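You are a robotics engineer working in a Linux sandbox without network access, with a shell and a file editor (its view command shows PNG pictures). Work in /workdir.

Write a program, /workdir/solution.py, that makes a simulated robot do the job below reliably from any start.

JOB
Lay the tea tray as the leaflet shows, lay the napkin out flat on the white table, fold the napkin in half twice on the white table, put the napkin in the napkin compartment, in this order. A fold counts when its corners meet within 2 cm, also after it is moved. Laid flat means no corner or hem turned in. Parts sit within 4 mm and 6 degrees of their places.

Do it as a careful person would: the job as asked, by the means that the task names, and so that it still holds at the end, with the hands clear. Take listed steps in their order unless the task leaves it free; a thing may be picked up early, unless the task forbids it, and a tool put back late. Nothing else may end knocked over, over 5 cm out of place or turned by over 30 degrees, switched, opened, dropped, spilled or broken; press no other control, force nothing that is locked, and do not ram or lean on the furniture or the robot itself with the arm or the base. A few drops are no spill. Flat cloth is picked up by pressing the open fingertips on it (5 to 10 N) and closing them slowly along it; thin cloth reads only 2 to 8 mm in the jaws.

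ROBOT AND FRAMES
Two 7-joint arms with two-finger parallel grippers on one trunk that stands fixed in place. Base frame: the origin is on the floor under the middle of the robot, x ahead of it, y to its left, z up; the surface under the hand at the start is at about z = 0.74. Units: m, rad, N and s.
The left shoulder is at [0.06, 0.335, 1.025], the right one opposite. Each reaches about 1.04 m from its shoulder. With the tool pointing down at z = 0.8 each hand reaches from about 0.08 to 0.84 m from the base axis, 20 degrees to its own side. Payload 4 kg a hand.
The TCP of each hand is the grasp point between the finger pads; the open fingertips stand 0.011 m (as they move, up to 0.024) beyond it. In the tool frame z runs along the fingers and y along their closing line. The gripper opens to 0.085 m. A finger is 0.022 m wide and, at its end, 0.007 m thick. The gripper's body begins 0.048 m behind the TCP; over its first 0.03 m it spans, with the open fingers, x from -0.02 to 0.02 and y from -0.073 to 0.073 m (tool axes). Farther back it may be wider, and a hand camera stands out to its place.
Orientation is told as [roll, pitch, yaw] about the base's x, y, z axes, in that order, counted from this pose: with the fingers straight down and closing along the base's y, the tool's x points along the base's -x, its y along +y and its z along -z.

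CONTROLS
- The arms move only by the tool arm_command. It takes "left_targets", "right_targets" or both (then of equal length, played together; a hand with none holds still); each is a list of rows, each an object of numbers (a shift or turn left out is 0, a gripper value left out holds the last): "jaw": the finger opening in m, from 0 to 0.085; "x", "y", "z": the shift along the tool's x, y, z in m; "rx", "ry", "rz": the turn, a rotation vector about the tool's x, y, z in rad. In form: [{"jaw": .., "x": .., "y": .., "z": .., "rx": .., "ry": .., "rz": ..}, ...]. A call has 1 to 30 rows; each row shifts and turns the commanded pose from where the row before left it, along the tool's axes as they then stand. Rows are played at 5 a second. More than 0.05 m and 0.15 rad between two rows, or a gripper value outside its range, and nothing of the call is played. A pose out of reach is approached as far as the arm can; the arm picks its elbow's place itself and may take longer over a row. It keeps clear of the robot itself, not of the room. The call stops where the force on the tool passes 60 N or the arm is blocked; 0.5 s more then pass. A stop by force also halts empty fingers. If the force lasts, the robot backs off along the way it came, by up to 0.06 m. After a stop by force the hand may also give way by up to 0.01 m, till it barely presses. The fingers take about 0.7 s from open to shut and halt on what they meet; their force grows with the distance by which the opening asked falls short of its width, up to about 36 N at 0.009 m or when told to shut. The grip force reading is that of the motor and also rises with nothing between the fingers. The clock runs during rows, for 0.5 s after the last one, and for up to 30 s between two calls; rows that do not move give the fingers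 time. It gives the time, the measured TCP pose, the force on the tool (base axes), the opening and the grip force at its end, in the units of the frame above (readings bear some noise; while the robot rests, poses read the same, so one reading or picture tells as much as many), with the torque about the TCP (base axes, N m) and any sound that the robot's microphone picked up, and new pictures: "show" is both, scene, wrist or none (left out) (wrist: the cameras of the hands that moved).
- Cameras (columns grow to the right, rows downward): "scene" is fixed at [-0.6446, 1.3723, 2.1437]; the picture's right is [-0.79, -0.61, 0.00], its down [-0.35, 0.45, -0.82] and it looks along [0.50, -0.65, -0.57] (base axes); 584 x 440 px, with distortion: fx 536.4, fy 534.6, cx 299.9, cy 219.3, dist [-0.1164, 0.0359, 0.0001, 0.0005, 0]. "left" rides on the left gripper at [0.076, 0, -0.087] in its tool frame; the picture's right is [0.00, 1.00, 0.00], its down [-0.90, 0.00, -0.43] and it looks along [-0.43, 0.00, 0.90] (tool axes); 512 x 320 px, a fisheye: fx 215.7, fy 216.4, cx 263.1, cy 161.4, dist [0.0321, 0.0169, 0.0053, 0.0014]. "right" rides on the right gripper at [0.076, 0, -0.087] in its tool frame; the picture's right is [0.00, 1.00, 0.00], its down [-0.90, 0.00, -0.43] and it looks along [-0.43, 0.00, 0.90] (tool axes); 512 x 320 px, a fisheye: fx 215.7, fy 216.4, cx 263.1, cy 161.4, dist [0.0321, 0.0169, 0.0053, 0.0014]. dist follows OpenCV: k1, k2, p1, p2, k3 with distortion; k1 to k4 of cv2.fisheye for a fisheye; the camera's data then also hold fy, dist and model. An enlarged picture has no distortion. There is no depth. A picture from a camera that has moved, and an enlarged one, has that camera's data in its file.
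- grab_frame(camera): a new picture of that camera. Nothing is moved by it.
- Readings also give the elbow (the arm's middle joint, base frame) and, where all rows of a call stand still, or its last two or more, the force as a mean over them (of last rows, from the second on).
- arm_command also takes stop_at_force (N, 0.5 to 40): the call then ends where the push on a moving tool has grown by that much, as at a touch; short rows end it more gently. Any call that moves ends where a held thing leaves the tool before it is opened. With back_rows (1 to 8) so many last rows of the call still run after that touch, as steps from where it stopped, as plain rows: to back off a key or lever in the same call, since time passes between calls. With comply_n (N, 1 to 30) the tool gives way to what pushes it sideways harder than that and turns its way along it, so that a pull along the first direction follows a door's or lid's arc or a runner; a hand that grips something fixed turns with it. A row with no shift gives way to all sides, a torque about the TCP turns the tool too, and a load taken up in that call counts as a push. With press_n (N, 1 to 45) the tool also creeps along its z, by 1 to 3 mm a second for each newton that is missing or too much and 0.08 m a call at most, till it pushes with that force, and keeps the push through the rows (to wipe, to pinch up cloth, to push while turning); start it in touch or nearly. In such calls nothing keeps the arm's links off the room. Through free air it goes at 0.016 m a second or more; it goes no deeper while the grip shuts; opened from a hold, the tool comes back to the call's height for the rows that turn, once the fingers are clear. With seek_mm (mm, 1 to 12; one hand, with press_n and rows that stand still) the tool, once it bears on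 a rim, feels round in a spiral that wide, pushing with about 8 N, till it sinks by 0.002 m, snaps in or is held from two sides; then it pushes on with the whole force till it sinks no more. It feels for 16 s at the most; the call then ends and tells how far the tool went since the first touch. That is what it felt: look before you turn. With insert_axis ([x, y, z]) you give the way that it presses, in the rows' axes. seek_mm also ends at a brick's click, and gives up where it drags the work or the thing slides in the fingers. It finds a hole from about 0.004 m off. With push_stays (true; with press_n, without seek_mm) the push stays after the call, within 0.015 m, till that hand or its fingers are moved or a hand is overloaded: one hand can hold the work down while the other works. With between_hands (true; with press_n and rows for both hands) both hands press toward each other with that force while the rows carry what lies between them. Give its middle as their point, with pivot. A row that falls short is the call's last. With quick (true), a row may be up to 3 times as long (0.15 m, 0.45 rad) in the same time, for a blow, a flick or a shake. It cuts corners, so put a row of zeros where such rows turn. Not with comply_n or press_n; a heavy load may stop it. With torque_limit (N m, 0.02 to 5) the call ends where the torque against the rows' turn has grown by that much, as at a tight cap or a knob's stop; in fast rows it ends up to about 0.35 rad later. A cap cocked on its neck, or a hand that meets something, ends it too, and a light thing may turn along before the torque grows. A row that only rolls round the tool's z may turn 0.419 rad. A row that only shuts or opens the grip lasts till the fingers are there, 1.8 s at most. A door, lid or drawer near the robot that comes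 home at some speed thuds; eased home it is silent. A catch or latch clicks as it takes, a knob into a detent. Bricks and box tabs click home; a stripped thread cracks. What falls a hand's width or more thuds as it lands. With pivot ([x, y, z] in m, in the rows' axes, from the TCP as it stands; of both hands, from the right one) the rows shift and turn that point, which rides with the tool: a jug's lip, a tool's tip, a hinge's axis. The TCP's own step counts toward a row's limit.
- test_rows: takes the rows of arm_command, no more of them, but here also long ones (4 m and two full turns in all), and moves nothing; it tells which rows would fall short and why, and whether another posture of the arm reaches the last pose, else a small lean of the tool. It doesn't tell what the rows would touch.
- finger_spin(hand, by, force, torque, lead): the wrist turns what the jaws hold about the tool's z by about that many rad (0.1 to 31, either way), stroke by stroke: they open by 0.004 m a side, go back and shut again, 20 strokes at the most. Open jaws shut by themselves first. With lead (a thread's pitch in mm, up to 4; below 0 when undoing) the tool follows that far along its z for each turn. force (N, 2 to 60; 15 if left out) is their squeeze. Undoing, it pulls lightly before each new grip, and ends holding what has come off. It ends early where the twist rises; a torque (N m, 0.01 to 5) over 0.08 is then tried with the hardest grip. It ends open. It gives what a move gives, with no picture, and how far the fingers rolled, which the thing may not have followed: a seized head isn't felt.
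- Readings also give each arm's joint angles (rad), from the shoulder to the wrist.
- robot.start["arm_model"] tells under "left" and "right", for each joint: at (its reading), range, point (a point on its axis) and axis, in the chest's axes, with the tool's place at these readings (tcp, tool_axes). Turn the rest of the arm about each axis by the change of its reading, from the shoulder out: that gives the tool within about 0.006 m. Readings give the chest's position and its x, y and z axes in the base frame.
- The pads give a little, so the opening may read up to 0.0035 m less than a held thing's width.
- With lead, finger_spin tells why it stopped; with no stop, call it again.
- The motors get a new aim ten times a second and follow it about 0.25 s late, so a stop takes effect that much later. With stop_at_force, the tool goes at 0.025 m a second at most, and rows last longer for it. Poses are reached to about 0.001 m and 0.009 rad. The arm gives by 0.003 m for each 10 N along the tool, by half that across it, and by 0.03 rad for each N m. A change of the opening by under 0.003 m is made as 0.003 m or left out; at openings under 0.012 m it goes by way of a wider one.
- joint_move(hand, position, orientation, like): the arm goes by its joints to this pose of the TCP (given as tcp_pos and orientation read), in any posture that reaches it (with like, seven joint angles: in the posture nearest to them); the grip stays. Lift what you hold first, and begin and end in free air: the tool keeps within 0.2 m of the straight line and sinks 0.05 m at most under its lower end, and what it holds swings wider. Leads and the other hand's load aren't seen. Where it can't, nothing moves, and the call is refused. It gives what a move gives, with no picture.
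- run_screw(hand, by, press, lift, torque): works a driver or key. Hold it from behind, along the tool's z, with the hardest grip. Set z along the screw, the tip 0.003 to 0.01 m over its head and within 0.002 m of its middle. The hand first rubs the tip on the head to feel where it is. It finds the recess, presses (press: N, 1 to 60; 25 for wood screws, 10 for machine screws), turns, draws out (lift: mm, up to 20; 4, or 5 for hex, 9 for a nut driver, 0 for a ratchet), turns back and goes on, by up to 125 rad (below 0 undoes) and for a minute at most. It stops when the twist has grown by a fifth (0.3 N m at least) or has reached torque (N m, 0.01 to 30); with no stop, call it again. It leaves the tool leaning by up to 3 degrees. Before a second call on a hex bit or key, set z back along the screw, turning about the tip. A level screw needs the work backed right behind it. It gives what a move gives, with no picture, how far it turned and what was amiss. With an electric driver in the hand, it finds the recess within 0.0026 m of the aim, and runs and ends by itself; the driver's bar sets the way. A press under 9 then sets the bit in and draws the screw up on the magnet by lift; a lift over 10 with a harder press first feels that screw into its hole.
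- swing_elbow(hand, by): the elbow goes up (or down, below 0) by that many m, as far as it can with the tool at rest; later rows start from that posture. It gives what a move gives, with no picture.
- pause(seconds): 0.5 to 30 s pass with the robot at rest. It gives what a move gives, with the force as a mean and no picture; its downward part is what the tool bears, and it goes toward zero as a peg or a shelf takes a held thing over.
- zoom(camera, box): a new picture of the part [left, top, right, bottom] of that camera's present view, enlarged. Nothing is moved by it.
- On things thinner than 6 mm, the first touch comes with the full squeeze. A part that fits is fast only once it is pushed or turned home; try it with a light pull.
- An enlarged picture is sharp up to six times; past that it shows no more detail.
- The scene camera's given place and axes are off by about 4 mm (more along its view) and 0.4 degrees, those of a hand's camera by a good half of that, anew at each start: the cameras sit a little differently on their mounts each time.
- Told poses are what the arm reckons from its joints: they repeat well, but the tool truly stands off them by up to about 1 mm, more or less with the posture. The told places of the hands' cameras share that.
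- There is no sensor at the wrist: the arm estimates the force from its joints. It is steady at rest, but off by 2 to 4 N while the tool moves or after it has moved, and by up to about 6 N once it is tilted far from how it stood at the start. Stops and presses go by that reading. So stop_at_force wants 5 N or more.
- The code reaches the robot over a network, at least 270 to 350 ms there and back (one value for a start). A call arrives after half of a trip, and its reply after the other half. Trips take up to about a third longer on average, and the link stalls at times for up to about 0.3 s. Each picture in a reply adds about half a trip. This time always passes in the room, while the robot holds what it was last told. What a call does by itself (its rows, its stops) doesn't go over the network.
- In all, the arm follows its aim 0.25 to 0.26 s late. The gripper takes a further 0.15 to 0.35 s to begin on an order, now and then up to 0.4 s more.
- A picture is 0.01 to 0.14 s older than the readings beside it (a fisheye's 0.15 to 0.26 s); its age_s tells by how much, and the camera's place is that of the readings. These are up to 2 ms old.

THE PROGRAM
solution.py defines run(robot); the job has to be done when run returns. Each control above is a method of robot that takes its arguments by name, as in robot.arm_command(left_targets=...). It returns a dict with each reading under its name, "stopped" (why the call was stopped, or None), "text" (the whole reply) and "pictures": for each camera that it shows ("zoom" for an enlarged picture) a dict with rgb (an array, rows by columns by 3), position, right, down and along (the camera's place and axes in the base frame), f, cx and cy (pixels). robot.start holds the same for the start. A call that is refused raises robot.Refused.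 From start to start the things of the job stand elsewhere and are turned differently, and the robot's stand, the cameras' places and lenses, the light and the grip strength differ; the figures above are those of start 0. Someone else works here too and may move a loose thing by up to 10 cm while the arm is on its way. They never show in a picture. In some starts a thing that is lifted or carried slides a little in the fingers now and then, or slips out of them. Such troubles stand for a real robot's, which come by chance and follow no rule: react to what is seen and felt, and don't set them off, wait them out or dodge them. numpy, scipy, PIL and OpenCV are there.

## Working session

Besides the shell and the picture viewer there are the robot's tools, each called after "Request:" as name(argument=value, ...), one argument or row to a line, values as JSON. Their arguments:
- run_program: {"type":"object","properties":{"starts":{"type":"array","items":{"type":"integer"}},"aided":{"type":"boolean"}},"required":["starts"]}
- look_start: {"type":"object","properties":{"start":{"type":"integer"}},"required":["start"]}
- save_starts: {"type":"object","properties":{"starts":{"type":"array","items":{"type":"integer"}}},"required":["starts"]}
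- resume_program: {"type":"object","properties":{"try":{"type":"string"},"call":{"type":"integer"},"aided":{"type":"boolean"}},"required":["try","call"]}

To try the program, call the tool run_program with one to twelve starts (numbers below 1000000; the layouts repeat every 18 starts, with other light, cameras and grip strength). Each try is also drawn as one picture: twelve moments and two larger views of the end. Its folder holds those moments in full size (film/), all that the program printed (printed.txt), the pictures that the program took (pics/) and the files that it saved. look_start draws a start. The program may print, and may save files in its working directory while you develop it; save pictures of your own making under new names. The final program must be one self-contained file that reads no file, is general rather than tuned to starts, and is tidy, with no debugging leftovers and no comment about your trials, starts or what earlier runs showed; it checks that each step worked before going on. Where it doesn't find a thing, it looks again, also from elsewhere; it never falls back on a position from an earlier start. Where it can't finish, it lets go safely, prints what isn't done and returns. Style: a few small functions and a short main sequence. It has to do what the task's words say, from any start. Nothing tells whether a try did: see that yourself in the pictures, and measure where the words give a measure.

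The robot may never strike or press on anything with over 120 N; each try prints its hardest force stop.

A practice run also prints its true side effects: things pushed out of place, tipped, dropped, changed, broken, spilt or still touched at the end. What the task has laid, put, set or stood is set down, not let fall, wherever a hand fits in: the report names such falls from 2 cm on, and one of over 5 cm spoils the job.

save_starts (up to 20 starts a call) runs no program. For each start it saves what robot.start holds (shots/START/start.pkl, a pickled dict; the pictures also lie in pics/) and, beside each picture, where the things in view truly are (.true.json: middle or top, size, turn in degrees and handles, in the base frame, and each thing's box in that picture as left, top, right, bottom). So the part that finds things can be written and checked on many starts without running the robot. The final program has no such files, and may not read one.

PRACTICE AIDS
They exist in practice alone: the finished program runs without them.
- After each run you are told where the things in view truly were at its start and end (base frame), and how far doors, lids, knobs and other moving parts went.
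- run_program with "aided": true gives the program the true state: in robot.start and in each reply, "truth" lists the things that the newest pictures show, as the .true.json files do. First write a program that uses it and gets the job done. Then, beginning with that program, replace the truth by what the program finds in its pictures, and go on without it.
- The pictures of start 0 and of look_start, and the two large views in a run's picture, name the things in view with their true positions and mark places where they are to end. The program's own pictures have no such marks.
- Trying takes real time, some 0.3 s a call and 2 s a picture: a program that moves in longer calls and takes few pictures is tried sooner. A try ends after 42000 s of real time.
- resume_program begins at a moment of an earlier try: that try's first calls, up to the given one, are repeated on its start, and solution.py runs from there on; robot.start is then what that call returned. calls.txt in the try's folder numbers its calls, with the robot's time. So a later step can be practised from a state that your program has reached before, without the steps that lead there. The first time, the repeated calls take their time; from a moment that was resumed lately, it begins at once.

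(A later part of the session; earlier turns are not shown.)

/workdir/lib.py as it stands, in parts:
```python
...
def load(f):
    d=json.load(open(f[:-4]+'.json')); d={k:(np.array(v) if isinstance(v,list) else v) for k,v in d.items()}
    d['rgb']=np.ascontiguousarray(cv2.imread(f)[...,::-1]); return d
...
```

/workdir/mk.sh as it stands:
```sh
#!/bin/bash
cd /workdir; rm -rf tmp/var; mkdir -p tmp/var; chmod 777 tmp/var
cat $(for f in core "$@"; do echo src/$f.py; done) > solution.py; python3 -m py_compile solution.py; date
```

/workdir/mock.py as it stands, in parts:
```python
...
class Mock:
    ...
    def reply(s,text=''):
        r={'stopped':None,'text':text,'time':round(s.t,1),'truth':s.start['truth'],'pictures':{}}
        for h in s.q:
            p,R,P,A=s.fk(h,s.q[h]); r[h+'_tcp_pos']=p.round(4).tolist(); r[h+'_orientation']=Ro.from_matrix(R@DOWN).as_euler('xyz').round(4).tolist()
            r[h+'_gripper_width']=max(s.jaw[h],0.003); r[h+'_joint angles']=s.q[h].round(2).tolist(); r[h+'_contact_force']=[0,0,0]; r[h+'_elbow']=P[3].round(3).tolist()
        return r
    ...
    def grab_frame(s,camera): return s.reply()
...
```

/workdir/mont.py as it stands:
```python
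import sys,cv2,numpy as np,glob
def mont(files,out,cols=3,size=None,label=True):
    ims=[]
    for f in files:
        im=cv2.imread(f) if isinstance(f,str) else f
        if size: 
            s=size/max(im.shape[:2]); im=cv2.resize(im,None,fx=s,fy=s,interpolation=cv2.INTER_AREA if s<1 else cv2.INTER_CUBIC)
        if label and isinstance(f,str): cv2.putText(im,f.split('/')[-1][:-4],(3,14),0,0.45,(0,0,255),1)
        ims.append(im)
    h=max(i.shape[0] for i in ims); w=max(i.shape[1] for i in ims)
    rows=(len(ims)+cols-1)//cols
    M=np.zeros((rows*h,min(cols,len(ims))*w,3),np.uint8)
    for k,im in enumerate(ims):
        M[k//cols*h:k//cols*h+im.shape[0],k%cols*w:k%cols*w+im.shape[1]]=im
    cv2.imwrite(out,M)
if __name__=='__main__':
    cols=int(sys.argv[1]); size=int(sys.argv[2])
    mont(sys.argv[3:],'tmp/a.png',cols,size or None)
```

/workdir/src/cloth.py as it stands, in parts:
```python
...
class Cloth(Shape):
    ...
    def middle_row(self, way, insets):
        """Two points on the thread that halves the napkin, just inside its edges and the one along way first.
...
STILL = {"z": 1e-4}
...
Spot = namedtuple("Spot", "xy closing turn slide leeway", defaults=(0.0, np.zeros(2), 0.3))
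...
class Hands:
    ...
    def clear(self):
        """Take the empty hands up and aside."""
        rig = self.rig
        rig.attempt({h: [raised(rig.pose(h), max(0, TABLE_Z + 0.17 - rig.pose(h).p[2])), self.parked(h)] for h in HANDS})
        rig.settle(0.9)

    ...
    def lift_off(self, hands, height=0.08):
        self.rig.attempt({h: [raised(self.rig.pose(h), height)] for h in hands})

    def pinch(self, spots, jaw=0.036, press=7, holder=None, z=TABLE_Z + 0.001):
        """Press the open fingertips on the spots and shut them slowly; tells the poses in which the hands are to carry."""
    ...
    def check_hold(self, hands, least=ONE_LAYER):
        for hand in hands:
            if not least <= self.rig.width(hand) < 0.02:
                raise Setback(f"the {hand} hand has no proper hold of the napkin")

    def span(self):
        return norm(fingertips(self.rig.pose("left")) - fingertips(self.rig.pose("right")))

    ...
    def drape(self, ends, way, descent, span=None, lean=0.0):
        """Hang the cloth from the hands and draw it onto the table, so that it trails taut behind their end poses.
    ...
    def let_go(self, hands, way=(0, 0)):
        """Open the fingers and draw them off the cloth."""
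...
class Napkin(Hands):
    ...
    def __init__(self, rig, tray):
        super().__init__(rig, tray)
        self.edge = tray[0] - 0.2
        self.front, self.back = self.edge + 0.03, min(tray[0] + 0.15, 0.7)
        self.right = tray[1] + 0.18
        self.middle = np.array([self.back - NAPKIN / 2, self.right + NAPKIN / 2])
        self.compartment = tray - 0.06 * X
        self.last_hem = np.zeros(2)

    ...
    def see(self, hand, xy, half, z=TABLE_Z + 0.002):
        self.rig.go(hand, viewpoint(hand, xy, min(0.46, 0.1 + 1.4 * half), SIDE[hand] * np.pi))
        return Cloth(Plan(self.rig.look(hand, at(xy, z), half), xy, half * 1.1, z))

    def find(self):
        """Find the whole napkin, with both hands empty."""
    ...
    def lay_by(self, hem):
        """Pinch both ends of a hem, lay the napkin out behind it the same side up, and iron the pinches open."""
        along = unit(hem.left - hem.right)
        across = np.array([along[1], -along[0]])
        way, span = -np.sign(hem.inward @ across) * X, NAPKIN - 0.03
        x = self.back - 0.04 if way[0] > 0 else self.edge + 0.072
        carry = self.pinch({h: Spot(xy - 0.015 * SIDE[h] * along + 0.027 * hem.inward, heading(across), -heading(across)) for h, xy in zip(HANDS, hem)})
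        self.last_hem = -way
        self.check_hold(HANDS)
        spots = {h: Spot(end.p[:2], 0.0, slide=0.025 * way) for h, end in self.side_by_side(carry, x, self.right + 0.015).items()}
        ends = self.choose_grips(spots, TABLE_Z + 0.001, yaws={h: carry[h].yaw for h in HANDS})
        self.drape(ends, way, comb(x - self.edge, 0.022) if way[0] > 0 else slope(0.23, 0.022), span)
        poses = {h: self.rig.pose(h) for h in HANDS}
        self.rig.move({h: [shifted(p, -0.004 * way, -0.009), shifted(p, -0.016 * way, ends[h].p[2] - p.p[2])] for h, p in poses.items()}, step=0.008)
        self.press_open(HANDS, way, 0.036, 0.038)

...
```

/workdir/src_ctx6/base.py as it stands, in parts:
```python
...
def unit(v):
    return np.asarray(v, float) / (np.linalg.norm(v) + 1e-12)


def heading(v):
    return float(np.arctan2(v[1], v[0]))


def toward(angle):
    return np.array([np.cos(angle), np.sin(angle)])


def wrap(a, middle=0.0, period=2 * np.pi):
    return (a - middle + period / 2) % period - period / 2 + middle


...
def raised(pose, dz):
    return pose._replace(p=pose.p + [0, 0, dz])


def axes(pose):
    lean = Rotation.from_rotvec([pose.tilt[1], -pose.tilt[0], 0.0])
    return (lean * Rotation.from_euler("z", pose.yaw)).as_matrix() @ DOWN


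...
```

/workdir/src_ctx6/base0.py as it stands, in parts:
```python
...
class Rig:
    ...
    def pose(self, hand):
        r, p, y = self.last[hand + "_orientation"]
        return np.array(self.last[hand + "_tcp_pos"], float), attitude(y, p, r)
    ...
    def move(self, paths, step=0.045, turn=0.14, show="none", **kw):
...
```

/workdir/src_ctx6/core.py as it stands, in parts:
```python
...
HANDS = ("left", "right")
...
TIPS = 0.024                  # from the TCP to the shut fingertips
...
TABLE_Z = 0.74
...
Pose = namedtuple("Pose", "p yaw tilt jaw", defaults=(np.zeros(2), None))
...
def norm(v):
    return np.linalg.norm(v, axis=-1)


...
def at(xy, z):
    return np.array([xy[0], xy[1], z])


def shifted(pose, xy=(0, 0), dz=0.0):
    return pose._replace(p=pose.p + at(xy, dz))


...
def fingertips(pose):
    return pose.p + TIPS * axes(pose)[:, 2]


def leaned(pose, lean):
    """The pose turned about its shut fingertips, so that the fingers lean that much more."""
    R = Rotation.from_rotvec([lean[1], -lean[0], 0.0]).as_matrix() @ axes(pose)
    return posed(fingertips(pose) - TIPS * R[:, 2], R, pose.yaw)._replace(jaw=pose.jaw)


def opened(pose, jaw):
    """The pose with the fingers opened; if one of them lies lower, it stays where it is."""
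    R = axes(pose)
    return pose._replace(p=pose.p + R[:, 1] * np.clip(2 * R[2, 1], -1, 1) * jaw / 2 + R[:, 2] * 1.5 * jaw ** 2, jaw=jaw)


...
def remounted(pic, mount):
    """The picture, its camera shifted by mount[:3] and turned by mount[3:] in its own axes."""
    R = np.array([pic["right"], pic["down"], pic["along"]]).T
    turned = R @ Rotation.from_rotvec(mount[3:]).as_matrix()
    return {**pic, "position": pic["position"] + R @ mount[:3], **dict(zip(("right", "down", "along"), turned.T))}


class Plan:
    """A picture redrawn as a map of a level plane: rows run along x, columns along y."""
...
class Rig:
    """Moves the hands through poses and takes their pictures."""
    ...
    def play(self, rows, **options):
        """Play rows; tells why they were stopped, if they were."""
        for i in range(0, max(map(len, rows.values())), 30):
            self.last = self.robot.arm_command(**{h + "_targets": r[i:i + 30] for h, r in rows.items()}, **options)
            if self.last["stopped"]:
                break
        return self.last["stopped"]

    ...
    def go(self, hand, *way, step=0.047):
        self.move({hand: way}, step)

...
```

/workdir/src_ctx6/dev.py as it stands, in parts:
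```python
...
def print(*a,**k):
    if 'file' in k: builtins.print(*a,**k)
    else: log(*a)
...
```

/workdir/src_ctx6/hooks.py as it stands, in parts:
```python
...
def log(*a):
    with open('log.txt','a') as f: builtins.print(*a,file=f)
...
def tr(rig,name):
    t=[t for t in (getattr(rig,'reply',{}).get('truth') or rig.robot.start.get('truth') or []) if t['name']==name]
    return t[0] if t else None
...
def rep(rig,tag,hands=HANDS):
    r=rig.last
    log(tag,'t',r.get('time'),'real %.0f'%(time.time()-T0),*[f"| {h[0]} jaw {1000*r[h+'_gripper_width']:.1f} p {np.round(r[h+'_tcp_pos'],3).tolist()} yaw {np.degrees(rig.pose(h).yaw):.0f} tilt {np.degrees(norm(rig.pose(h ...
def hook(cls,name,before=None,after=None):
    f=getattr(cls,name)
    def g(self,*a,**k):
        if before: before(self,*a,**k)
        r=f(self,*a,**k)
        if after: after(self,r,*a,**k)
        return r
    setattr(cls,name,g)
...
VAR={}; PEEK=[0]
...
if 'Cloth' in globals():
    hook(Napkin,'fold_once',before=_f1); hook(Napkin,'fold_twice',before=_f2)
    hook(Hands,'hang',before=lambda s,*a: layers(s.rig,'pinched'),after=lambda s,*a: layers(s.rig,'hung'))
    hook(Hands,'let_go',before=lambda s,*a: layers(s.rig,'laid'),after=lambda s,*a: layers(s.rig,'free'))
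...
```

```bash
cd /workdir; python3 - <<'E'
import json,glob
for d in sorted(glob.glob('shots/*'),key=lambda s:int(s.split('/')[1])):
    f=glob.glob(d+'/pics/*scene*.true.json')
    if not f: continue
    t=json.load(open(f[0]))
    t=t if isinstance(t,list) else t.get('things',t)
    g={x['name']:x for x in t}
    a,b=g['white table'],g['tea tray']
    print(d,{k:v for k,v in a.items() if k not in('name','box')},[v for k,v in b.items() if k in('middle','top','turn','turn_deg')])
E
cat kin.py | head -70
```

```text
shots/0 {'top': [0.595, 0.07, 0.74], 'size': [1.38, 0.68], 'yaw': 90.0} []
shots/1 {'top': [0.745, 0.02, 0.74], 'size': [1.38, 0.68], 'yaw': 90.0} []
shots/2 {'top': [0.695, 0.02, 0.74], 'size': [1.38, 0.68], 'yaw': 90.0} []
shots/3 {'top': [0.745, 0.07, 0.74], 'size': [1.38, 0.68], 'yaw': 90.0} []
shots/4 {'top': [0.695, 0.02, 0.74], 'size': [1.38, 0.68], 'yaw': 90.0} []
shots/5 {'top': [0.595, 0.07, 0.74], 'size': [1.38, 0.68], 'yaw': 90.0} []
shots/6 {'top': [0.695, 0.07, 0.74], 'size': [1.38, 0.68], 'yaw': 90.0} []
shots/7 {'top': [0.645, 0.12, 0.74], 'size': [1.38, 0.68], 'yaw': 90.0} []
shots/8 {'top': [0.695, -0.03, 0.74], 'size': [1.38, 0.68], 'yaw': 90.0} []
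shots/9 {'top': [0.745, 0.07, 0.74], 'size': [1.38, 0.68], 'yaw': 90.0} []
shots/10 {'top': [0.645, 0.07, 0.74], 'size': [1.38, 0.68], 'yaw': 90.0} []
shots/11 {'top': [0.645, -0.03, 0.74], 'size': [1.38, 0.68], 'yaw': 90.0} []
shots/12 {'top': [0.645, -0.03, 0.74], 'size': [1.38, 0.68], 'yaw': 90.0} []
shots/13 {'top': [0.695, 0.02, 0.74], 'size': [1.38, 0.68], 'yaw': 90.0} []
shots/14 {'top': [0.595, 0.02, 0.74], 'size': [1.38, 0.68], 'yaw': 90.0} []
shots/15 {'top': [0.695, 0.07, 0.74], 'size': [1.38, 0.68], 'yaw': 90.0} []
shots/16 {'top': [0.745, 0.07, 0.74], 'size': [1.38, 0.68], 'yaw': 90.0} []
shots/17 {'top': [0.645, 0.07, 0.74], 'size': [1.38, 0.68], 'yaw': 90.0} []
import sys,os,runpy,numpy as np,mock
os.makedirs('tmp/mock',exist_ok=True); os.chdir('tmp/mock')
src=open('/workdir/src/core.py').read()+open('/workdir/src/tray.py').read()+open('/workdir/src/cloth.py').read()
G={'FLOOR_Z':0.746}; exec(src,G); globals().update(G)
def fake(c,sx,sy,ang=0):
    o=Cloth.__new__(Cloth); g=np.stack(np.meshgrid(np.arange(-sx/2,sx/2,.002),np.arange(-sy/2,sy/2,.002),indexing='ij'),-1)
    R=np.array([[np.cos(ang),-np.sin(ang)],[np.sin(ang),np.cos(ang)]])
    o.inside=g.reshape(-1,2)@R.T+c; o.outline=np.vstack([g[0],g[:,-1],g[-1,::-1],g[::-1,0]])@R.T+c; o.centre=np.array(c); o.cell=4e-6; o.area=sx*sy; o.share=o.area/NAPKIN**2
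    def mr(way,inset):
        e=o.middle_line(way); a=unit(e[0]-e[1]); return [e[0]-inset*a,e[1]+inset*a]
    o.middle_row=mr
    return o
seen=set()
for st in range(18):
    m=mock.Mock(st); T=tuple([t for t in m.start['truth'] if t['name']=='white table'][0]['top'][:2])
    if T in seen: continue
    seen.add(T); tray=np.array(T)-[.14,.2]; print('== start',st,tray.round(3))
    rig=Rig(m); rig.settle(); nap=Napkin(rig,tray); gap=[1]
    old=rig.rows
    def rows(ways,step):
        r=old(ways,step)
        if len(r)==2:
            P={h:(rig.pose(h).p,axes(rig.pose(h))) for h in HANDS}
            for i in range(len(r['left'])):
                for h in HANDS:
                    w=r[h][i]; p,R=P[h]; P[h]=(p+R@[w['x'],w['y'],w['z']],R@Rotation.from_rotvec([w['rx'],w['ry'],w['rz']]).as_matrix())
                gap[0]=min(gap[0],hand_gap(*[posed(*P[h],0) for h in HANDS]))
        return r
    rig.rows=rows
    nap.check_hold=lambda *a:None
    def do(tag,f):
        nap.clear(); gap[0]=1
        try: r=f()
        except Setback as e: print('  ',tag,'SETBACK',e); return
        if gap[0]<0.012: print('  ',tag,'gap %.3f'%gap[0])
    for x in (nap.back-0.13,nap.edge+0.162):
        c=fake([x,nap.right+0.137],.274,.274)
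        for fl,h in c.hems():
            if fl<0.4: do(('lay',round(x,2),h.inward.round(1).tolist()),lambda: nap.lay_by(h))
        cx=np.clip(0.53,tray[0]-0.03,tray[0]+0.01)
        strip=fake([cx-0.06,nap.right+.137],.14,.274); nap.find=lambda: strip
        do('fold1',lambda: nap.fold_once(c))
        for k in c.corners(): do(('turn',k.round(2)),lambda: nap.turn_out(k,unit(c.centre-k),0.015))
    sq=fake([cx-0.06,max(nap.right+.083,.1)+.06],.14,.14); nap.neaten=lambda *a: fake(nap.compartment+[0,.015],.14,.14)
    do('fold2',lambda: nap.fold_twice(strip))
    for s,z in ((sq,.74),(nap.neaten(),.746)):
        do('iron',lambda: nap.iron(s,z))
        for w in (Y,-X): do(('nudge',w,z),lambda: nap.nudge(s,w,z))
    do('stow',lambda: nap.stow(sq))
```

View /workdir/runs/054_start3/film.png

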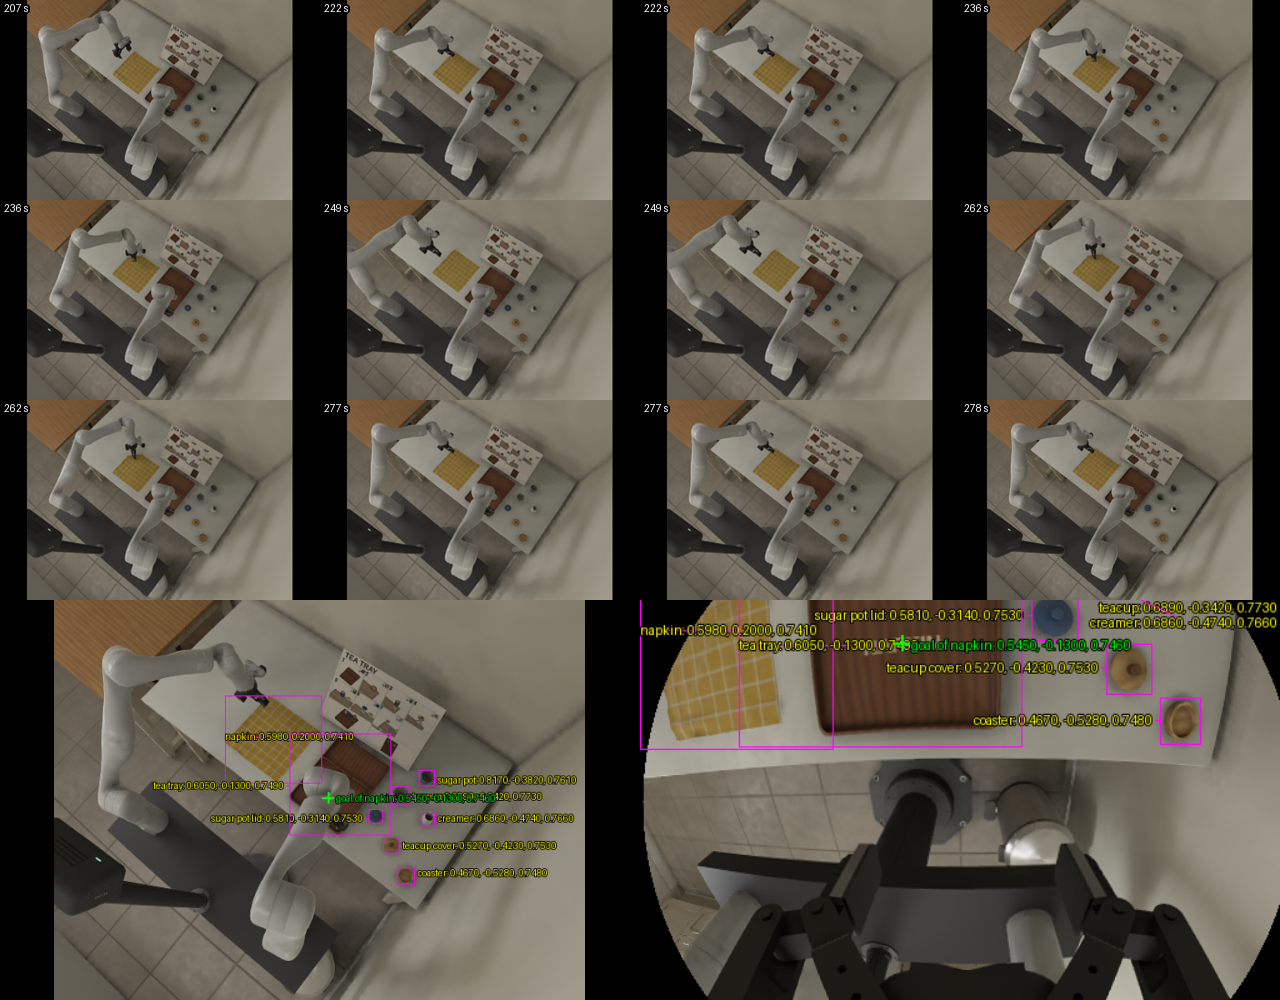

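```bash
cd /workdir && mkdir -p src_ctx7 && cp src/*.py src_ctx7/ && cat > src/fold.py <<'E'


SKEW = 0.16
ALONG, ACROSS = toward(np.pi / 2 - SKEW), toward(-SKEW)
OVERHANG = 0.019


def face_grip(hand, xy, z, way, lean):
    """The pose whose shut fingertips are at a point, the fingers leaning along way, one above the other."""
    yaw = heading(way) - np.pi / 2
    return leaned(Pose(at(xy, z + TIPS), wrap(yaw, 0.0 if hand == "right" else np.pi / 2 + 0.5, 2 * np.pi)), lean * way)


class Napkin(Napkin):
    def fold_once(self, cloth):
        ends = cloth.middle_row(Y, (0.016, 0.016))
        closing = heading(ends[0] - ends[1]) - np.pi / 2
        carry = self.pinch({h: Spot(xy, closing, -closing - SKEW, leeway=0) for h, xy in zip(HANDS, ends)}, jaw=0.042)
        self.check_hold(HANDS)
        corner = np.array([self.edge - OVERHANG, max(self.tray[1] + 0.17, -0.135 + np.sqrt(max(0, 0.28 ** 2 - (self.edge - 0.11) ** 2)))])
        right = corner + 0.114 * ACROSS + 0.016 * ALONG
        places = {"right": right, "left": right + (self.span() - 0.002) * ALONG}
        descent = [(0.165, 0.14), (0.165, 0.075), (0.1, 0.04), (0.03, 0.018), (0.012, 0.011), (0, 0.007)]
        self.drape({h: carry[h]._replace(p=at(places[h], 0)) for h in HANDS}, ACROSS, descent, lean=VAR["lean"])
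        rep(self.rig, "  laid"); snap(self.rig, "laid1")
        self.let_go(HANDS, ACROSS)
        return self.find()

    def take_by_faces(self, hand, corner, way, lean=0.7):
        """Bring one finger up under a corner that hangs over the table's edge, and shut the other on it."""
        rig = self.rig
        xy = corner + way * 0.014
        grip = face_grip(hand, np.array([self.edge - 0.0135, xy[1]]), TABLE_Z + 0.001, way, lean)
        wide = opened(grip, 0.06)
        rig.go(hand, shifted(wide, -0.03 * X, 0.1), shifted(wide, -0.03 * X, -0.028))
        rig.go(hand, raised(wide, -0.028), step=0.015)
        snap(rig, "under", hand)
        rig.go(hand, wide, step=0.01)
        snap(rig, "raised", hand)
        rig.go(hand, *[opened(grip, jaw) for jaw in (0.048, 0.036, 0.024, 0.016, 0.008, 0.0, 0.0, 0.0)], step=0.012)
        rep(rig, "  faces", [hand]); snap(rig, "shut", hand)
        return grip

    def fold_twice(self, strip):
        rig = self.rig
        corners = strip.corners()
        k, k2, q, p = (corners[np.argmax(corners @ w)] for w in (-ACROSS - ALONG, -ACROSS + ALONG, ACROSS - ALONG, ACROSS + ALONG))
        log("  K", k.round(4), k2.round(4), q.round(4), p.round(4), "edge", self.edge)
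        along = unit(k2 - k)
        across = np.array([along[1], -along[0]])
        self.clear()
        grip = self.take_by_faces("right", k, along)
        spot = q + 0.014 * along - 0.009 * across
        crease = leaned(Pose(at(spot, TABLE_Z + 0.004 + TIPS), heading(across) + 1.5 * np.pi), -0.15 * across)
        wide = opened(crease, 0.04)._replace(p=crease.p + [0, 0, 0.002])
        rig.go("left", shifted(wide, 0.1 * Y, 0.12), raised(wide, 0.05), raised(wide, 0.015), wide)
        rig.go("left", *[crease._replace(jaw=j) for j in (0.032, 0.024, 0.016, 0.008, 0, 0, 0)])
        rep(rig, "  both"); snap(rig, "both", "left")
        starts = {"right": fingertips(grip)[:2], "left": spot}
        length = norm(k2 - k)
        ways = {h: [] for h in HANDS}
        for s, up, turn in ((0.03, 0.02, 0), (0.12, 0.048, 0.1), (0.32, 0.075, 0.35), (0.52, 0.085, 0.6), (0.77, 0.06, 0.85), (0.93, 0.026, 1), (1, 0.008, 1)):
            shift = {h: s * (length - 2 * (starts[h] - k) @ along) * along for h in HANDS}
            ways["right"].append(face_grip("right", starts["right"] + shift["right"], TABLE_Z + up, along, 0.7 * max(0, 1 - 2 * s)))
            ways["left"].append(leaned(Pose(at(starts["left"] + shift["left"] - 0.006 * np.sin(np.pi * s) * across, TABLE_Z + up + 0.002 + TIPS), crease.yaw - np.pi * turn), -(0.15 + 0.3 * s) * across))
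        rig.move({h: w[:4] for h, w in ways.items()}, step=0.02)
        snap(rig, "half", "right")
        rig.move({h: w[4:] for h, w in ways.items()}, step=0.015)
        rep(rig, "  placed"); snap(rig, "placed", "right")
        self.let_go(HANDS)
        self.clear()
        return self.see("left", (k2 + p) / 2 - 0.068 * along, 0.13)
E
cat >> src/hooks.py <<'E'
SN=[0]
def snap(rig,tag,cam='right'):
    rig.reply=rig.robot.grab_frame(camera=cam); n=tr(rig,'napkin')
    cv2.imwrite(f's{SN[0]:02d}_{tag}.png',rig.reply['pictures'][cam]['rgb'][...,::-1]); SN[0]+=1
    if n: log('   snap',tag,np.round(1000*(np.array(n['own_corners'])-[0,0,TABLE_Z])).astype(int).tolist())
E
python3 - <<'E'
s=open('/workdir/src/hooks.py').read()
s=s.replace("    hook(Napkin,'fold_once',before=_f1); hook(Napkin,'fold_twice',before=_f2)\n","")
open('/workdir/src/hooks.py','w').write(s)
E
cat > src/g5.py <<'E'
def run(robot):
    rig=Rig(robot); rig.mount['left']=np.array([0.3,0.6,-1.9,-2.1,0.2,0])*1e-3
    nap=Napkin(rig,np.array([0.605,-0.13]))
    VAR.update(lean=0.75)
    try:
        strip=nap.fold_once(nap.find())
        nap.fold_twice(strip)
        log('DONE')
    except Setback as e:
        log('SETBACK',e)
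E
./mk.sh tray cloth fold hooks g5; cat mock.py | head -60
```

```text
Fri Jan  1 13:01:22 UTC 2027
"""Kinematic stand-in: checks row limits, reach and joint ranges; replays one picture."""
import pickle,json,numpy as np,sys,glob,cv2
from scipy.spatial.transform import Rotation as Ro
DOWN=np.diag([-1.,1,-1])
class Mock:
    class Refused(Exception): pass
    def __init__(s,start):
        d=pickle.load(open(f'/workdir/shots/{start}/start.pkl','rb')); s.start=d; s.m=d['arm_model']
        T={}
        for c in ('scene','left','right'):
            for t in json.load(open(f'/workdir/shots/{start}/pics/000_{c}.true.json'))['things']: T[t['name']]=t
        d['truth']=list(T.values()); s.q={h:np.array(s.m[h]['at']) for h in ('left','right')}; s.jaw={'left':.085,'right':.085}; s.t=0
    def fk(s,h,q):
        m=s.m[h]; R=np.eye(3); p=np.zeros(3); P=[];A=[]
        for i in range(7):
            a=np.array(m['axis'][i]); a=a/np.linalg.norm(a); o=np.array(m['point'][i])
            P.append(R@o+p); A.append(R@a)
            Q=Ro.from_rotvec(a*(q[i]-m['at'][i])).as_matrix(); p=p+R@(o-Q@o); R=R@Q
        z=np.array([0,0,1.025])
        return R@m['tcp']+p+z, Ro.from_matrix(R@np.array(m['tool_axes']).T).as_matrix(), np.array(P)+z, np.array(A)
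    def ik(s,h,p,R,q):
        lo,hi=np.array(s.m[h]['range']).T
        for _ in range(40):
            c,S,P,A=s.fk(h,q); e=np.r_[p-c,0.3*Ro.from_matrix(R@S.T).as_rotvec()]
            if np.linalg.norm(e)<2e-4: break
            J=np.vstack([np.cross(A,c-P).T,0.3*A.T]); dq=J.T@np.linalg.solve(J@J.T+1e-4*np.eye(6),e)
            free=~(((q+dq)>hi)|((q+dq)<lo))
            if not free.all(): J=J*free; dq=J.T@np.linalg.solve(J@J.T+1e-4*np.eye(6),e)
            q=np.clip(q+dq*min(1,0.3/abs(dq).max()),lo,hi)
        return q,np.linalg.norm(e)
    def reply(s,text=''):
        r={'stopped':None,'text':text,'time':round(s.t,1),'truth':s.start['truth'],'pictures':{}}
        for h in s.q:
            p,R,P,A=s.fk(h,s.q[h]); r[h+'_tcp_pos']=p.round(4).tolist(); r[h+'_orientation']=Ro.from_matrix(R@DOWN).as_euler('xyz').round(4).tolist()
            r[h+'_gripper_width']=max(s.jaw[h],0.003); r[h+'_joint angles']=s.q[h].round(2).tolist(); r[h+'_contact_force']=[0,0,0]; r[h+'_elbow']=P[3].round(3).tolist()
        return r
    def arm_command(s,left_targets=None,right_targets=None,**k):
        for h,rows in (('left',left_targets),('right',right_targets)):
            if not rows: continue
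            assert len(rows)<=30; p,R=s.fk(h,s.q[h])[:2]
            for i,r in enumerate(rows):
                d=np.array([r.get(a,0) for a in 'xyz']); w=np.array([r.get('r'+a,0) for a in 'xyz']); f=3 if k.get('quick') else 1
                assert np.linalg.norm(d)<=.05*f and np.linalg.norm(w)<=.15*f,(d,w)
                p=p+R@d; R=R@Ro.from_rotvec(w).as_matrix(); s.jaw[h]=r.get('jaw',s.jaw[h])
                s.q[h],e=s.ik(h,p,R,s.q[h])
                lo,hi=np.array(s.m[h]['range']).T
                if e>2e-3 or ((s.q[h]>hi-.01)|(s.q[h]<lo+.01)).any(): print('MOCK limit t=%.0f'%s.t,h,'row',i,p.round(3),round(e,3),s.q[h].round(2))
        if k.get('press_n'): pass
        s.t+=len(left_targets or right_targets)*.2+.9
        return s.reply()
    def joint_move(s,hand,position,orientation,like=None):
        s.q[hand],e=s.ik(hand,np.array(position),Ro.from_euler('xyz',orientation).as_matrix()@DOWN,np.array(like)); s.t+=3
        return s.reply()
    def swing_elbow(s,hand,by): return s.reply()
    def pause(s,seconds): return s.reply()
    def grab_frame(s,camera): return s.reply()
    def zoom(s,camera,box):
        r=s.reply(); p,R=s.fk(camera,s.q[camera])[:2]; o=p+R@[0.076,0,-0.087]
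        im=np.full((512,512,3),170,np.uint8); k=int(0.07/(o[2]-0.74)*300)
        cv2.fillPoly(im,[np.array([[256-k,256],[256,256-k],[256+k,256],[256,256+k]])],(150,110,30))
```

Request:
resume_program(
  try="039_start3",
  call=74,
  aided=true,
)

```text
start 3: the program ran to its end; ended at 291 s after 27 calls; force stops 0; side effects: tt napkin is still touched; picture: runs/055_start3/film.png
truly, at the start (base frame, m): coaster middle [0.467, -0.528, 0.748], turned -74.0 degrees; teacup middle [0.689, -0.342, 0.773], turned -92.0 degrees; teacup cover middle [0.527, -0.423, 0.753], turned 123.0 degrees; sugar pot middle [0.817, -0.382, 0.761], turned -69.0 degrees; sugar pot lid middle [0.581, -0.314, 0.753], turned 122.0 degrees; creamer middle [0.686, -0.474, 0.766], turned -137.0 degrees; napkin middle [0.533, 0.193, 0.757], its own corners [[0.596, 0.203, 0.741], [0.561, 0.266, 0.755], [0.448, 0.284, 0.744], [0.58, 0.165, 0.741]], 22% lying open; white table top [0.745, 0.07, 0.74], turned 90.0 degrees; napkin compartment top [0.545, -0.13, 0.746], turned -90.0 degrees; tea tray middle [0.605, -0.13, 0.749], turned -90.0 degrees
truly, at the end (base frame, m): coaster middle [0.467, -0.528, 0.748], turned -74.0 degrees; teacup middle [0.689, -0.342, 0.773], turned -92.0 degrees; teacup cover middle [0.527, -0.423, 0.753], turned 123.0 degrees; sugar pot middle [0.817, -0.382, 0.761], turned -69.0 degrees; sugar pot lid middle [0.581, -0.314, 0.753], turned 122.0 degrees; creamer middle [0.686, -0.474, 0.766], turned -137.0 degrees; napkin middle [0.47, 0.187, 0.762], its own corners [[0.43, 0.178, 0.855], [0.413, 0.294, 0.741], [0.421, 0.302, 0.741], [0.431, 0.179, 0.849]], 34% lying open; white table top [0.745, 0.07, 0.74], turned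 90.0 degrees; napkin compartment top [0.545, -0.13, 0.746], turned -90.0 degrees; tea tray middle [0.605, -0.13, 0.749], turned -90.0 degrees; leaflet middle [0.894, -0.096, 0.873], turned -88.0 degrees
```

```bash
cd /workdir; cat runs/055_start3/log.txt | cut -c1-260; ls runs/055_start3; python3 mont.py 4 480 runs/055_start3/v01.png runs/055_start3/s*.png
```

```text
VIEW 0 t 217.8 area 0.98 sides [277, 271, 270, 266] misfit [5, 4]  open 0.97 hems [275, 268, 263, 274] z [4, 10, 1, 1] top 11
DO fold_once real 16
  pinched t 238.3 real 127 | l jaw 2.0 p [0.577, 0.303, 0.789] yaw 90 tilt 0 F [0, 1, 0] | r jaw 2.0 p [0.577, 0.063, 0.789] yaw -90 tilt 0 F [-2, -1, 0]
  laid t 244.8 real 195 | l jaw 2.0 p [0.555, 0.27, 0.764] yaw 81 tilt 43 F [-1, 2, 2] | r jaw 2.0 p [0.518, 0.035, 0.764] yaw -99 tilt 38 F [0, -1, 0]
   snap laid1 [[378, 37, 0], [422, 304, 1], [435, 314, 1], [380, 43, 3]]
  REACH t 248.6 left  row 1 (row 1: joint 6 at its end (1 is at the shoulder); short by 0.027 m and 0.0 rad) [0.12, 1.267, -0.045, 0.48, 0.059, 2.059, 1.593]
  settle right [0.3, 1.251, -0.595, 0.508, 0.038, 1.813, 0.792]
  settle left [0.122, 1.267, -0.045, 0.48, 0.059, 2.059, 1.593]
VIEW 1 t 259.8 area 0.51 sides [280, 139, 273, 134] misfit [9, 6] over 4 142 PAIRS [[-12, -10, 0], [2, 6, 3]] top 20
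DO fold_twice real 244
  K [0.3773 0.0408] [0.4248 0.317 ] [0.5149 0.0184] [0.5559 0.2884] edge 0.40499999999999997
   snap under [[377, 37, 0], [420, 303, 1], [432, 313, 1], [379, 43, 3]]
   snap raised [[378, 40, 14], [420, 303, 1], [432, 313, 1], [380, 45, 13]]
  faces t 277.0 real 303 | r jaw 3.9 p [0.383, 0.04, 0.761] yaw -9 tilt 40 F [-22, -1, -2]
   snap shut [[381, 42, 19], [418, 302, 1], [428, 309, 1], [382, 45, 17]]
  both t 285.2 real 381 | l jaw 0.0 p [0.512, 0.033, 0.768] yaw 260 tilt 8 F [-1, 1, 0] | r jaw 3.9 p [0.383, 0.04, 0.761] yaw -9 tilt 40 F [-22, -1, -2]
   snap both [[381, 42, 19], [418, 302, 1], [428, 309, 1], [382, 45, 17]]
SETBACK the right hand did not get to its place
calls.txt
film
film.png
log.txt
pics
printed.txt
s00_laid1.png
s01_under.png
s02_raised.png
s03_shut.png
s04_both.png
solution.py
v00.png
v01.png
```

View /workdir/tmp/a.png

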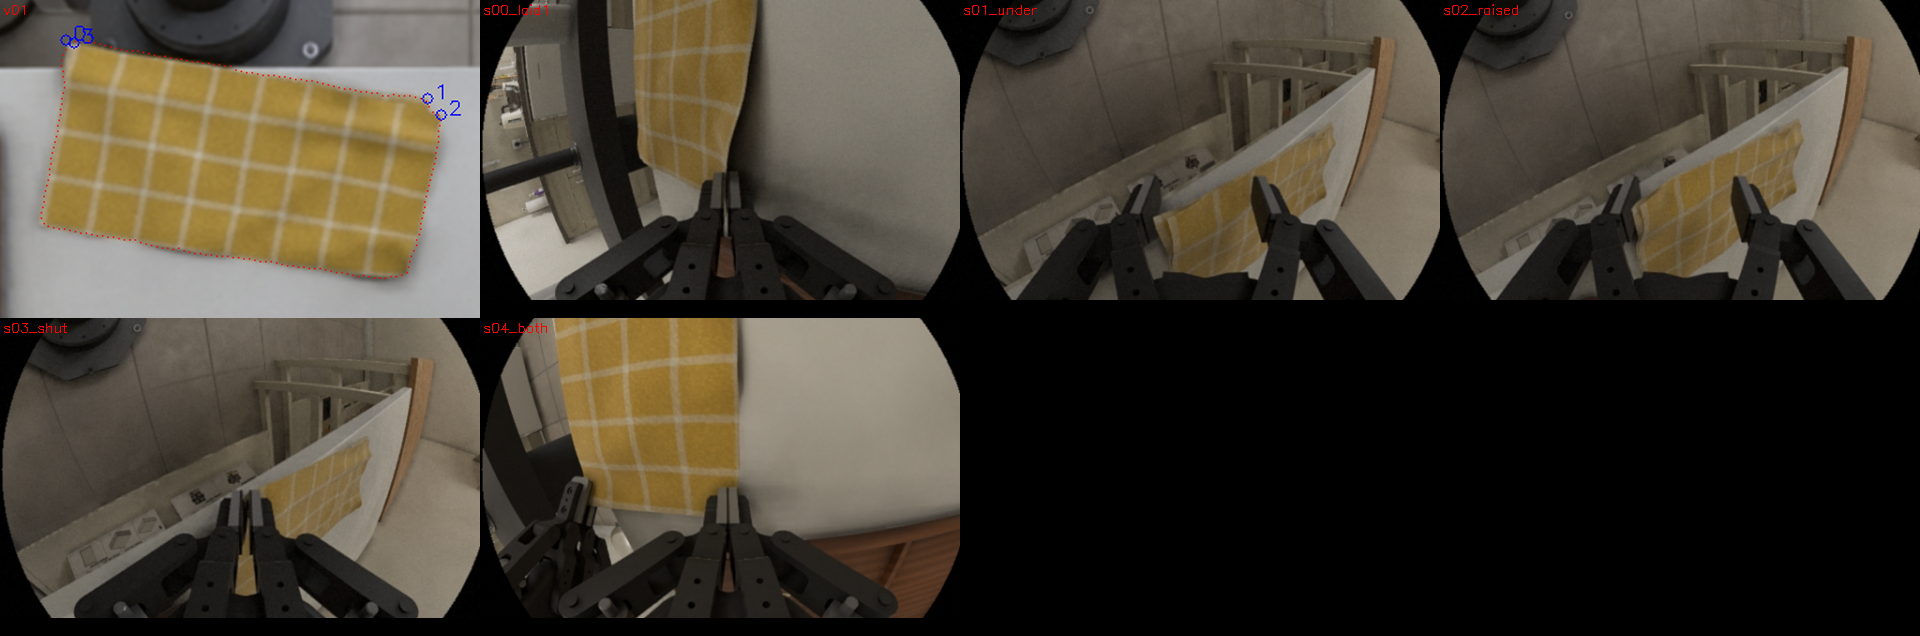

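```bash
cd /workdir && cat lib.py; ls runs/055_start3/pics | tail -20; tail -12 runs/055_start3/calls.txt | cut -c1-250; python3 - <<'E'
import lib,glob,numpy as np
exec(open('src/core.py').read())
for f in sorted(glob.glob('runs/055_start3/pics/*zoom*.png')):
    pic=remounted(lib.load(f),np.array([0.3,0.6,-1.9,-2.1,0.2,0])*1e-3)
    pl=Plan(pic,np.array([0.42,0.4]),0.05,0.74,0.0005)
    g=pl.rgb.mean(2).mean(1); k=np.argmax(np.diff(g)); print(f,pic['position'].round(3),pl.xy[k,0,0]+0.00025,g[k-8:k+9].round())
E
```

```text
import json,glob,cv2,numpy as np,sys
def load(f):
    d=json.load(open(f[:-4]+'.json')); d={k:(np.array(v) if isinstance(v,list) else v) for k,v in d.items()}
    d['rgb']=np.ascontiguousarray(cv2.imread(f)[...,::-1]); return d
def src(*names):
    g={}; exec(''.join(open(f'/workdir/src/{n}.py').read() for n in names),g); return g
def truth(s):
    T={}
    for c in ('scene','left','right'):
        for t in json.load(open(f'/workdir/shots/{s}/pics/000_{c}.true.json'))['things']: T[t['name']]=t
    return T
104_zoom.json
104_zoom.png
112_right.json
112_right.png
119_zoom.json
119_zoom.png
124_right.json
124_right.png
126_right.json
126_right.png
128_right.json
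128_right.png
132_left.json
132_left.png
90 264.3 s arm_command
91 270.5 s arm_command
92 271.8 s arm_command
93 272.2 s grab_frame
94 273.9 s arm_command
95 274.4 s grab_frame
96 277.0 s arm_command
97 277.5 s grab_frame
98 281.9 s arm_command
99 285.2 s arm_command
100 285.6 s grab_frame
101 290.9 s arm_command
runs/055_start3/pics/104_zoom.png [0.563 0.239 1.202] 0.39574999999999994 [113. 113. 112. 111. 111. 115. 120. 125. 134. 147. 159. 169. 167. 166.
 164. 164. 163.]
runs/055_start3/pics/119_zoom.png [0.563 0.238 1.202] 0.39624999999999994 [109. 109. 108. 108. 109. 111. 112. 121. 133. 145. 153. 156. 159. 161.
 160. 159. 157.]
```

```bash
cd /workdir; python3 - <<'E'
s=open('src/fold.py').read()
s=s.replace("SKEW = 0.16","SKEW = 0.2").replace("OVERHANG = 0.019","OVERHANG = 0.024").replace("corner + 0.114 * ACROSS","corner + 0.122 * ACROSS").replace("self.edge - 0.0135","self.edge - 0.015")
s=s.replace("(0.165, 0.14), (0.165, 0.075)","(0.175, 0.14), (0.175, 0.075)")
old=s[s.index("        spot = q + 0.014"):s.index('        rep(rig, "  both")')]
new='''        spot = q + 0.014 * along - 0.02 * across
        crease = leaned(Pose(at(spot, TABLE_Z + 0.0025 + TIPS), heading(across) + 1.5 * np.pi), -0.08 * across)
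        wide = shifted(opened(crease, 0.03)._replace(p=crease.p), 0.015 * across, -0.001)
        rig.go("left", shifted(wide, 0.1 * Y, 0.12), raised(wide, 0.05), raised(wide, 0.015), wide)
        give = -float(axes(wide)[:2, 1] @ across) * 0.015 / 6
        rig.play({"left": [STILL] * 4 + [{**STILL, "jaw": float(j), "y": give} for j in np.linspace(0.03, 0, 7)[1:]] + [STILL] * 3}, press_n=4)
        self.lift_off(["left"], 0.015)
'''
s=s.replace(old,new)
s=s.replace("((0.03, 0.02, 0), (0.12","((0.03, 0.025, 0), (0.12")
s=s.replace('''        log("  K",''','''        k2 = (k2 + strip.outline[np.argmin(norm(strip.outline - k2))]) / 2
        log("  K",''')
open('src/fold.py','w').write(s)
s=open('src/cloth.py').read()
s=s.replace("self.edge = tray[0] - 0.2\n        self.front, self.back = self.edge + 0.03,","self.edge = tray[0] - 0.21\n        self.front, self.back = self.edge + 0.04,").replace("self.edge + 0.072","self.edge + 0.075")
open('src/cloth.py','w').write(s)
s=open('src/hooks.py').read()
s=s.replace("astype(int).tolist())\n","astype(int).tolist())\n").replace("if n: log('   snap',tag,np.round(1000*(np.array(n['own_corners'])-[0,0,TABLE_Z])).astype(int).tolist())","if n: log('   snap',tag,np.round(1000*(np.array(n['own_corners'])-[0,0,TABLE_Z])).astype(int).tolist(),'tip',np.round(1000*(fingertips(rig.pose(cam))-[0,0,TABLE_Z])).astype(int).tolist(),'F',np.round(rig.last[cam+'_contact_force']).astype(int).tolist())")
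open('src/hooks.py','w').write(s)
E
./mk.sh tray cloth fold hooks g5
```

```text
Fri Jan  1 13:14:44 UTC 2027
```

Request:
resume_program(
  try="039_start3",
  call=74,
  aided=true,
)

```text
start 3: the program ran to its end; ended at 307 s after 35 calls; force stops 0; side effects: none; picture: runs/056_start3/film.png
truly, at the start (base frame, m): coaster middle [0.467, -0.528, 0.748], turned -74.0 degrees; teacup middle [0.689, -0.342, 0.773], turned -92.0 degrees; teacup cover middle [0.527, -0.423, 0.753], turned 123.0 degrees; sugar pot middle [0.817, -0.382, 0.761], turned -69.0 degrees; sugar pot lid middle [0.581, -0.314, 0.753], turned 122.0 degrees; creamer middle [0.686, -0.474, 0.766], turned -137.0 degrees; napkin middle [0.533, 0.193, 0.757], its own corners [[0.596, 0.203, 0.741], [0.561, 0.266, 0.755], [0.448, 0.284, 0.744], [0.58, 0.165, 0.741]], 22% lying open; white table top [0.745, 0.07, 0.74], turned 90.0 degrees; napkin compartment top [0.545, -0.13, 0.746], turned -90.0 degrees; tea tray middle [0.605, -0.13, 0.749], turned -90.0 degrees
truly, at the end (base frame, m): coaster middle [0.467, -0.528, 0.748], turned -74.0 degrees; teacup middle [0.689, -0.342, 0.773], turned -92.0 degrees; teacup cover middle [0.527, -0.423, 0.753], turned 123.0 degrees; sugar pot middle [0.817, -0.382, 0.761], turned -69.0 degrees; sugar pot lid middle [0.581, -0.314, 0.753], turned 122.0 degrees; creamer middle [0.686, -0.474, 0.766], turned -137.0 degrees; napkin middle [0.464, 0.23, 0.747], its own corners [[0.427, 0.316, 0.759], [0.415, 0.297, 0.741], [0.421, 0.303, 0.742], [0.433, 0.321, 0.757]], 25% lying open; white table top [0.745, 0.07, 0.74], turned 90.0 degrees; napkin compartment top [0.545, -0.13, 0.746], turned -90.0 degrees; tea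 tray middle [0.605, -0.13, 0.749], turned -90.0 degrees
```

```bash
cd /workdir; cat runs/056_start3/log.txt | cut -c1-260; python3 mont.py 4 480 runs/056_start3/v01.png runs/056_start3/s0[2-9]*.png runs/056_start3/v02.png
```

```text
VIEW 0 t 217.8 area 0.98 sides [277, 271, 270, 266] misfit [5, 4]  open 0.97 hems [275, 268, 263, 274] z [4, 10, 1, 1] top 11
DO fold_once real 18
  pinched t 236.8 real 110 | l jaw 2.0 p [0.577, 0.303, 0.79] yaw 90 tilt 0 F [-1, 3, -2] | r jaw 2.0 p [0.577, 0.063, 0.79] yaw -90 tilt 0 F [0, -1, 0]
  laid t 243.0 real 158 | l jaw 2.0 p [0.557, 0.261, 0.764] yaw 78 tilt 43 F [0, 1, 2] | r jaw 2.0 p [0.51, 0.029, 0.764] yaw -101 tilt 41 F [2, -2, 2]
   snap laid1 [[371, 36, -6], [425, 301, 1], [439, 311, 1], [372, 42, -2]] tip [495, 33, 6] F [2, -2, 2]
  REACH t 247.3 left  row 1 (row 1: joint 6 at its end (1 is at the shoulder); short by 0.008 m and 0.0 rad) [0.183, 1.223, 0.127, 0.499, -0.061, 2.058, 1.658]
  settle right [0.293, 1.262, -0.597, 0.504, 0.024, 1.84, 0.764]
  settle left [0.183, 1.225, 0.126, 0.497, -0.059, 2.059, 1.658]
VIEW 1 t 258.4 area 0.50 sides [281, 138, 272, 135] misfit [11, 8] over 2 142 PAIRS [[-13, -9, 0], [2, 6, 5]] top 21
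DO fold_twice real 196
  K [0.37   0.0396] [0.429  0.3114] [0.5052 0.013 ] [0.556  0.2805] edge 0.395
   snap under [[375, 37, -7], [421, 301, 1], [434, 310, 1], [372, 43, -2]] tip [387, 79, -12] F [-3, -5, -2]
   snap raised [[372, 42, 20], [421, 301, 1], [434, 310, 1], [372, 46, 18]] tip [385, 79, 17] F [-2, -5, -3]
  faces t 275.4 real 251 | r jaw 2.3 p [0.377, 0.039, 0.76] yaw -12 tilt 40 F [-2, -2, 1]
   snap shut [[372, 41, 17], [416, 296, 1], [423, 302, 2], [371, 43, 17]] tip [380, 54, 2] F [-2, -2, 1]
  both t 284.9 real 340 | l jaw 0.0 p [0.49, 0.031, 0.777] yaw 258 tilt 5 F [0, 2, 0] | r jaw 2.0 p [0.377, 0.038, 0.76] yaw -12 tilt 40 F [-4, -2, 1]
   snap both [[372, 41, 17], [415, 295, 1], [423, 301, 2], [372, 42, 16]] tip [488, 31, 13] F [0, 2, 0]
   snap half [[403, 180, 105], [414, 294, 1], [422, 300, 2], [402, 181, 103]] tip [408, 179, 84] F [-1, -2, 1]
  placed t 293.6 real 415 | l jaw 0.0 p [0.55, 0.268, 0.771] yaw 78 tilt 26 F [0, 1, 0] | r jaw 2.0 p [0.432, 0.295, 0.773] yaw -12 tilt 3 F [-2, -2, 0]
   snap placed [[427, 296, 30], [415, 296, 1], [421, 303, 0], [426, 297, 28]] tip [433, 296, 9] F [-2, -2, 0]
VIEW 2 t 305.9 area 0.25 sides [150, 144, 115, 134] misfit [6, 10] over 8 14 SPREAD 34 x [3, 9, -3, -9] y [7, 12, -6, -12] z [19, 17, 2, 1] top 33
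DONE
```

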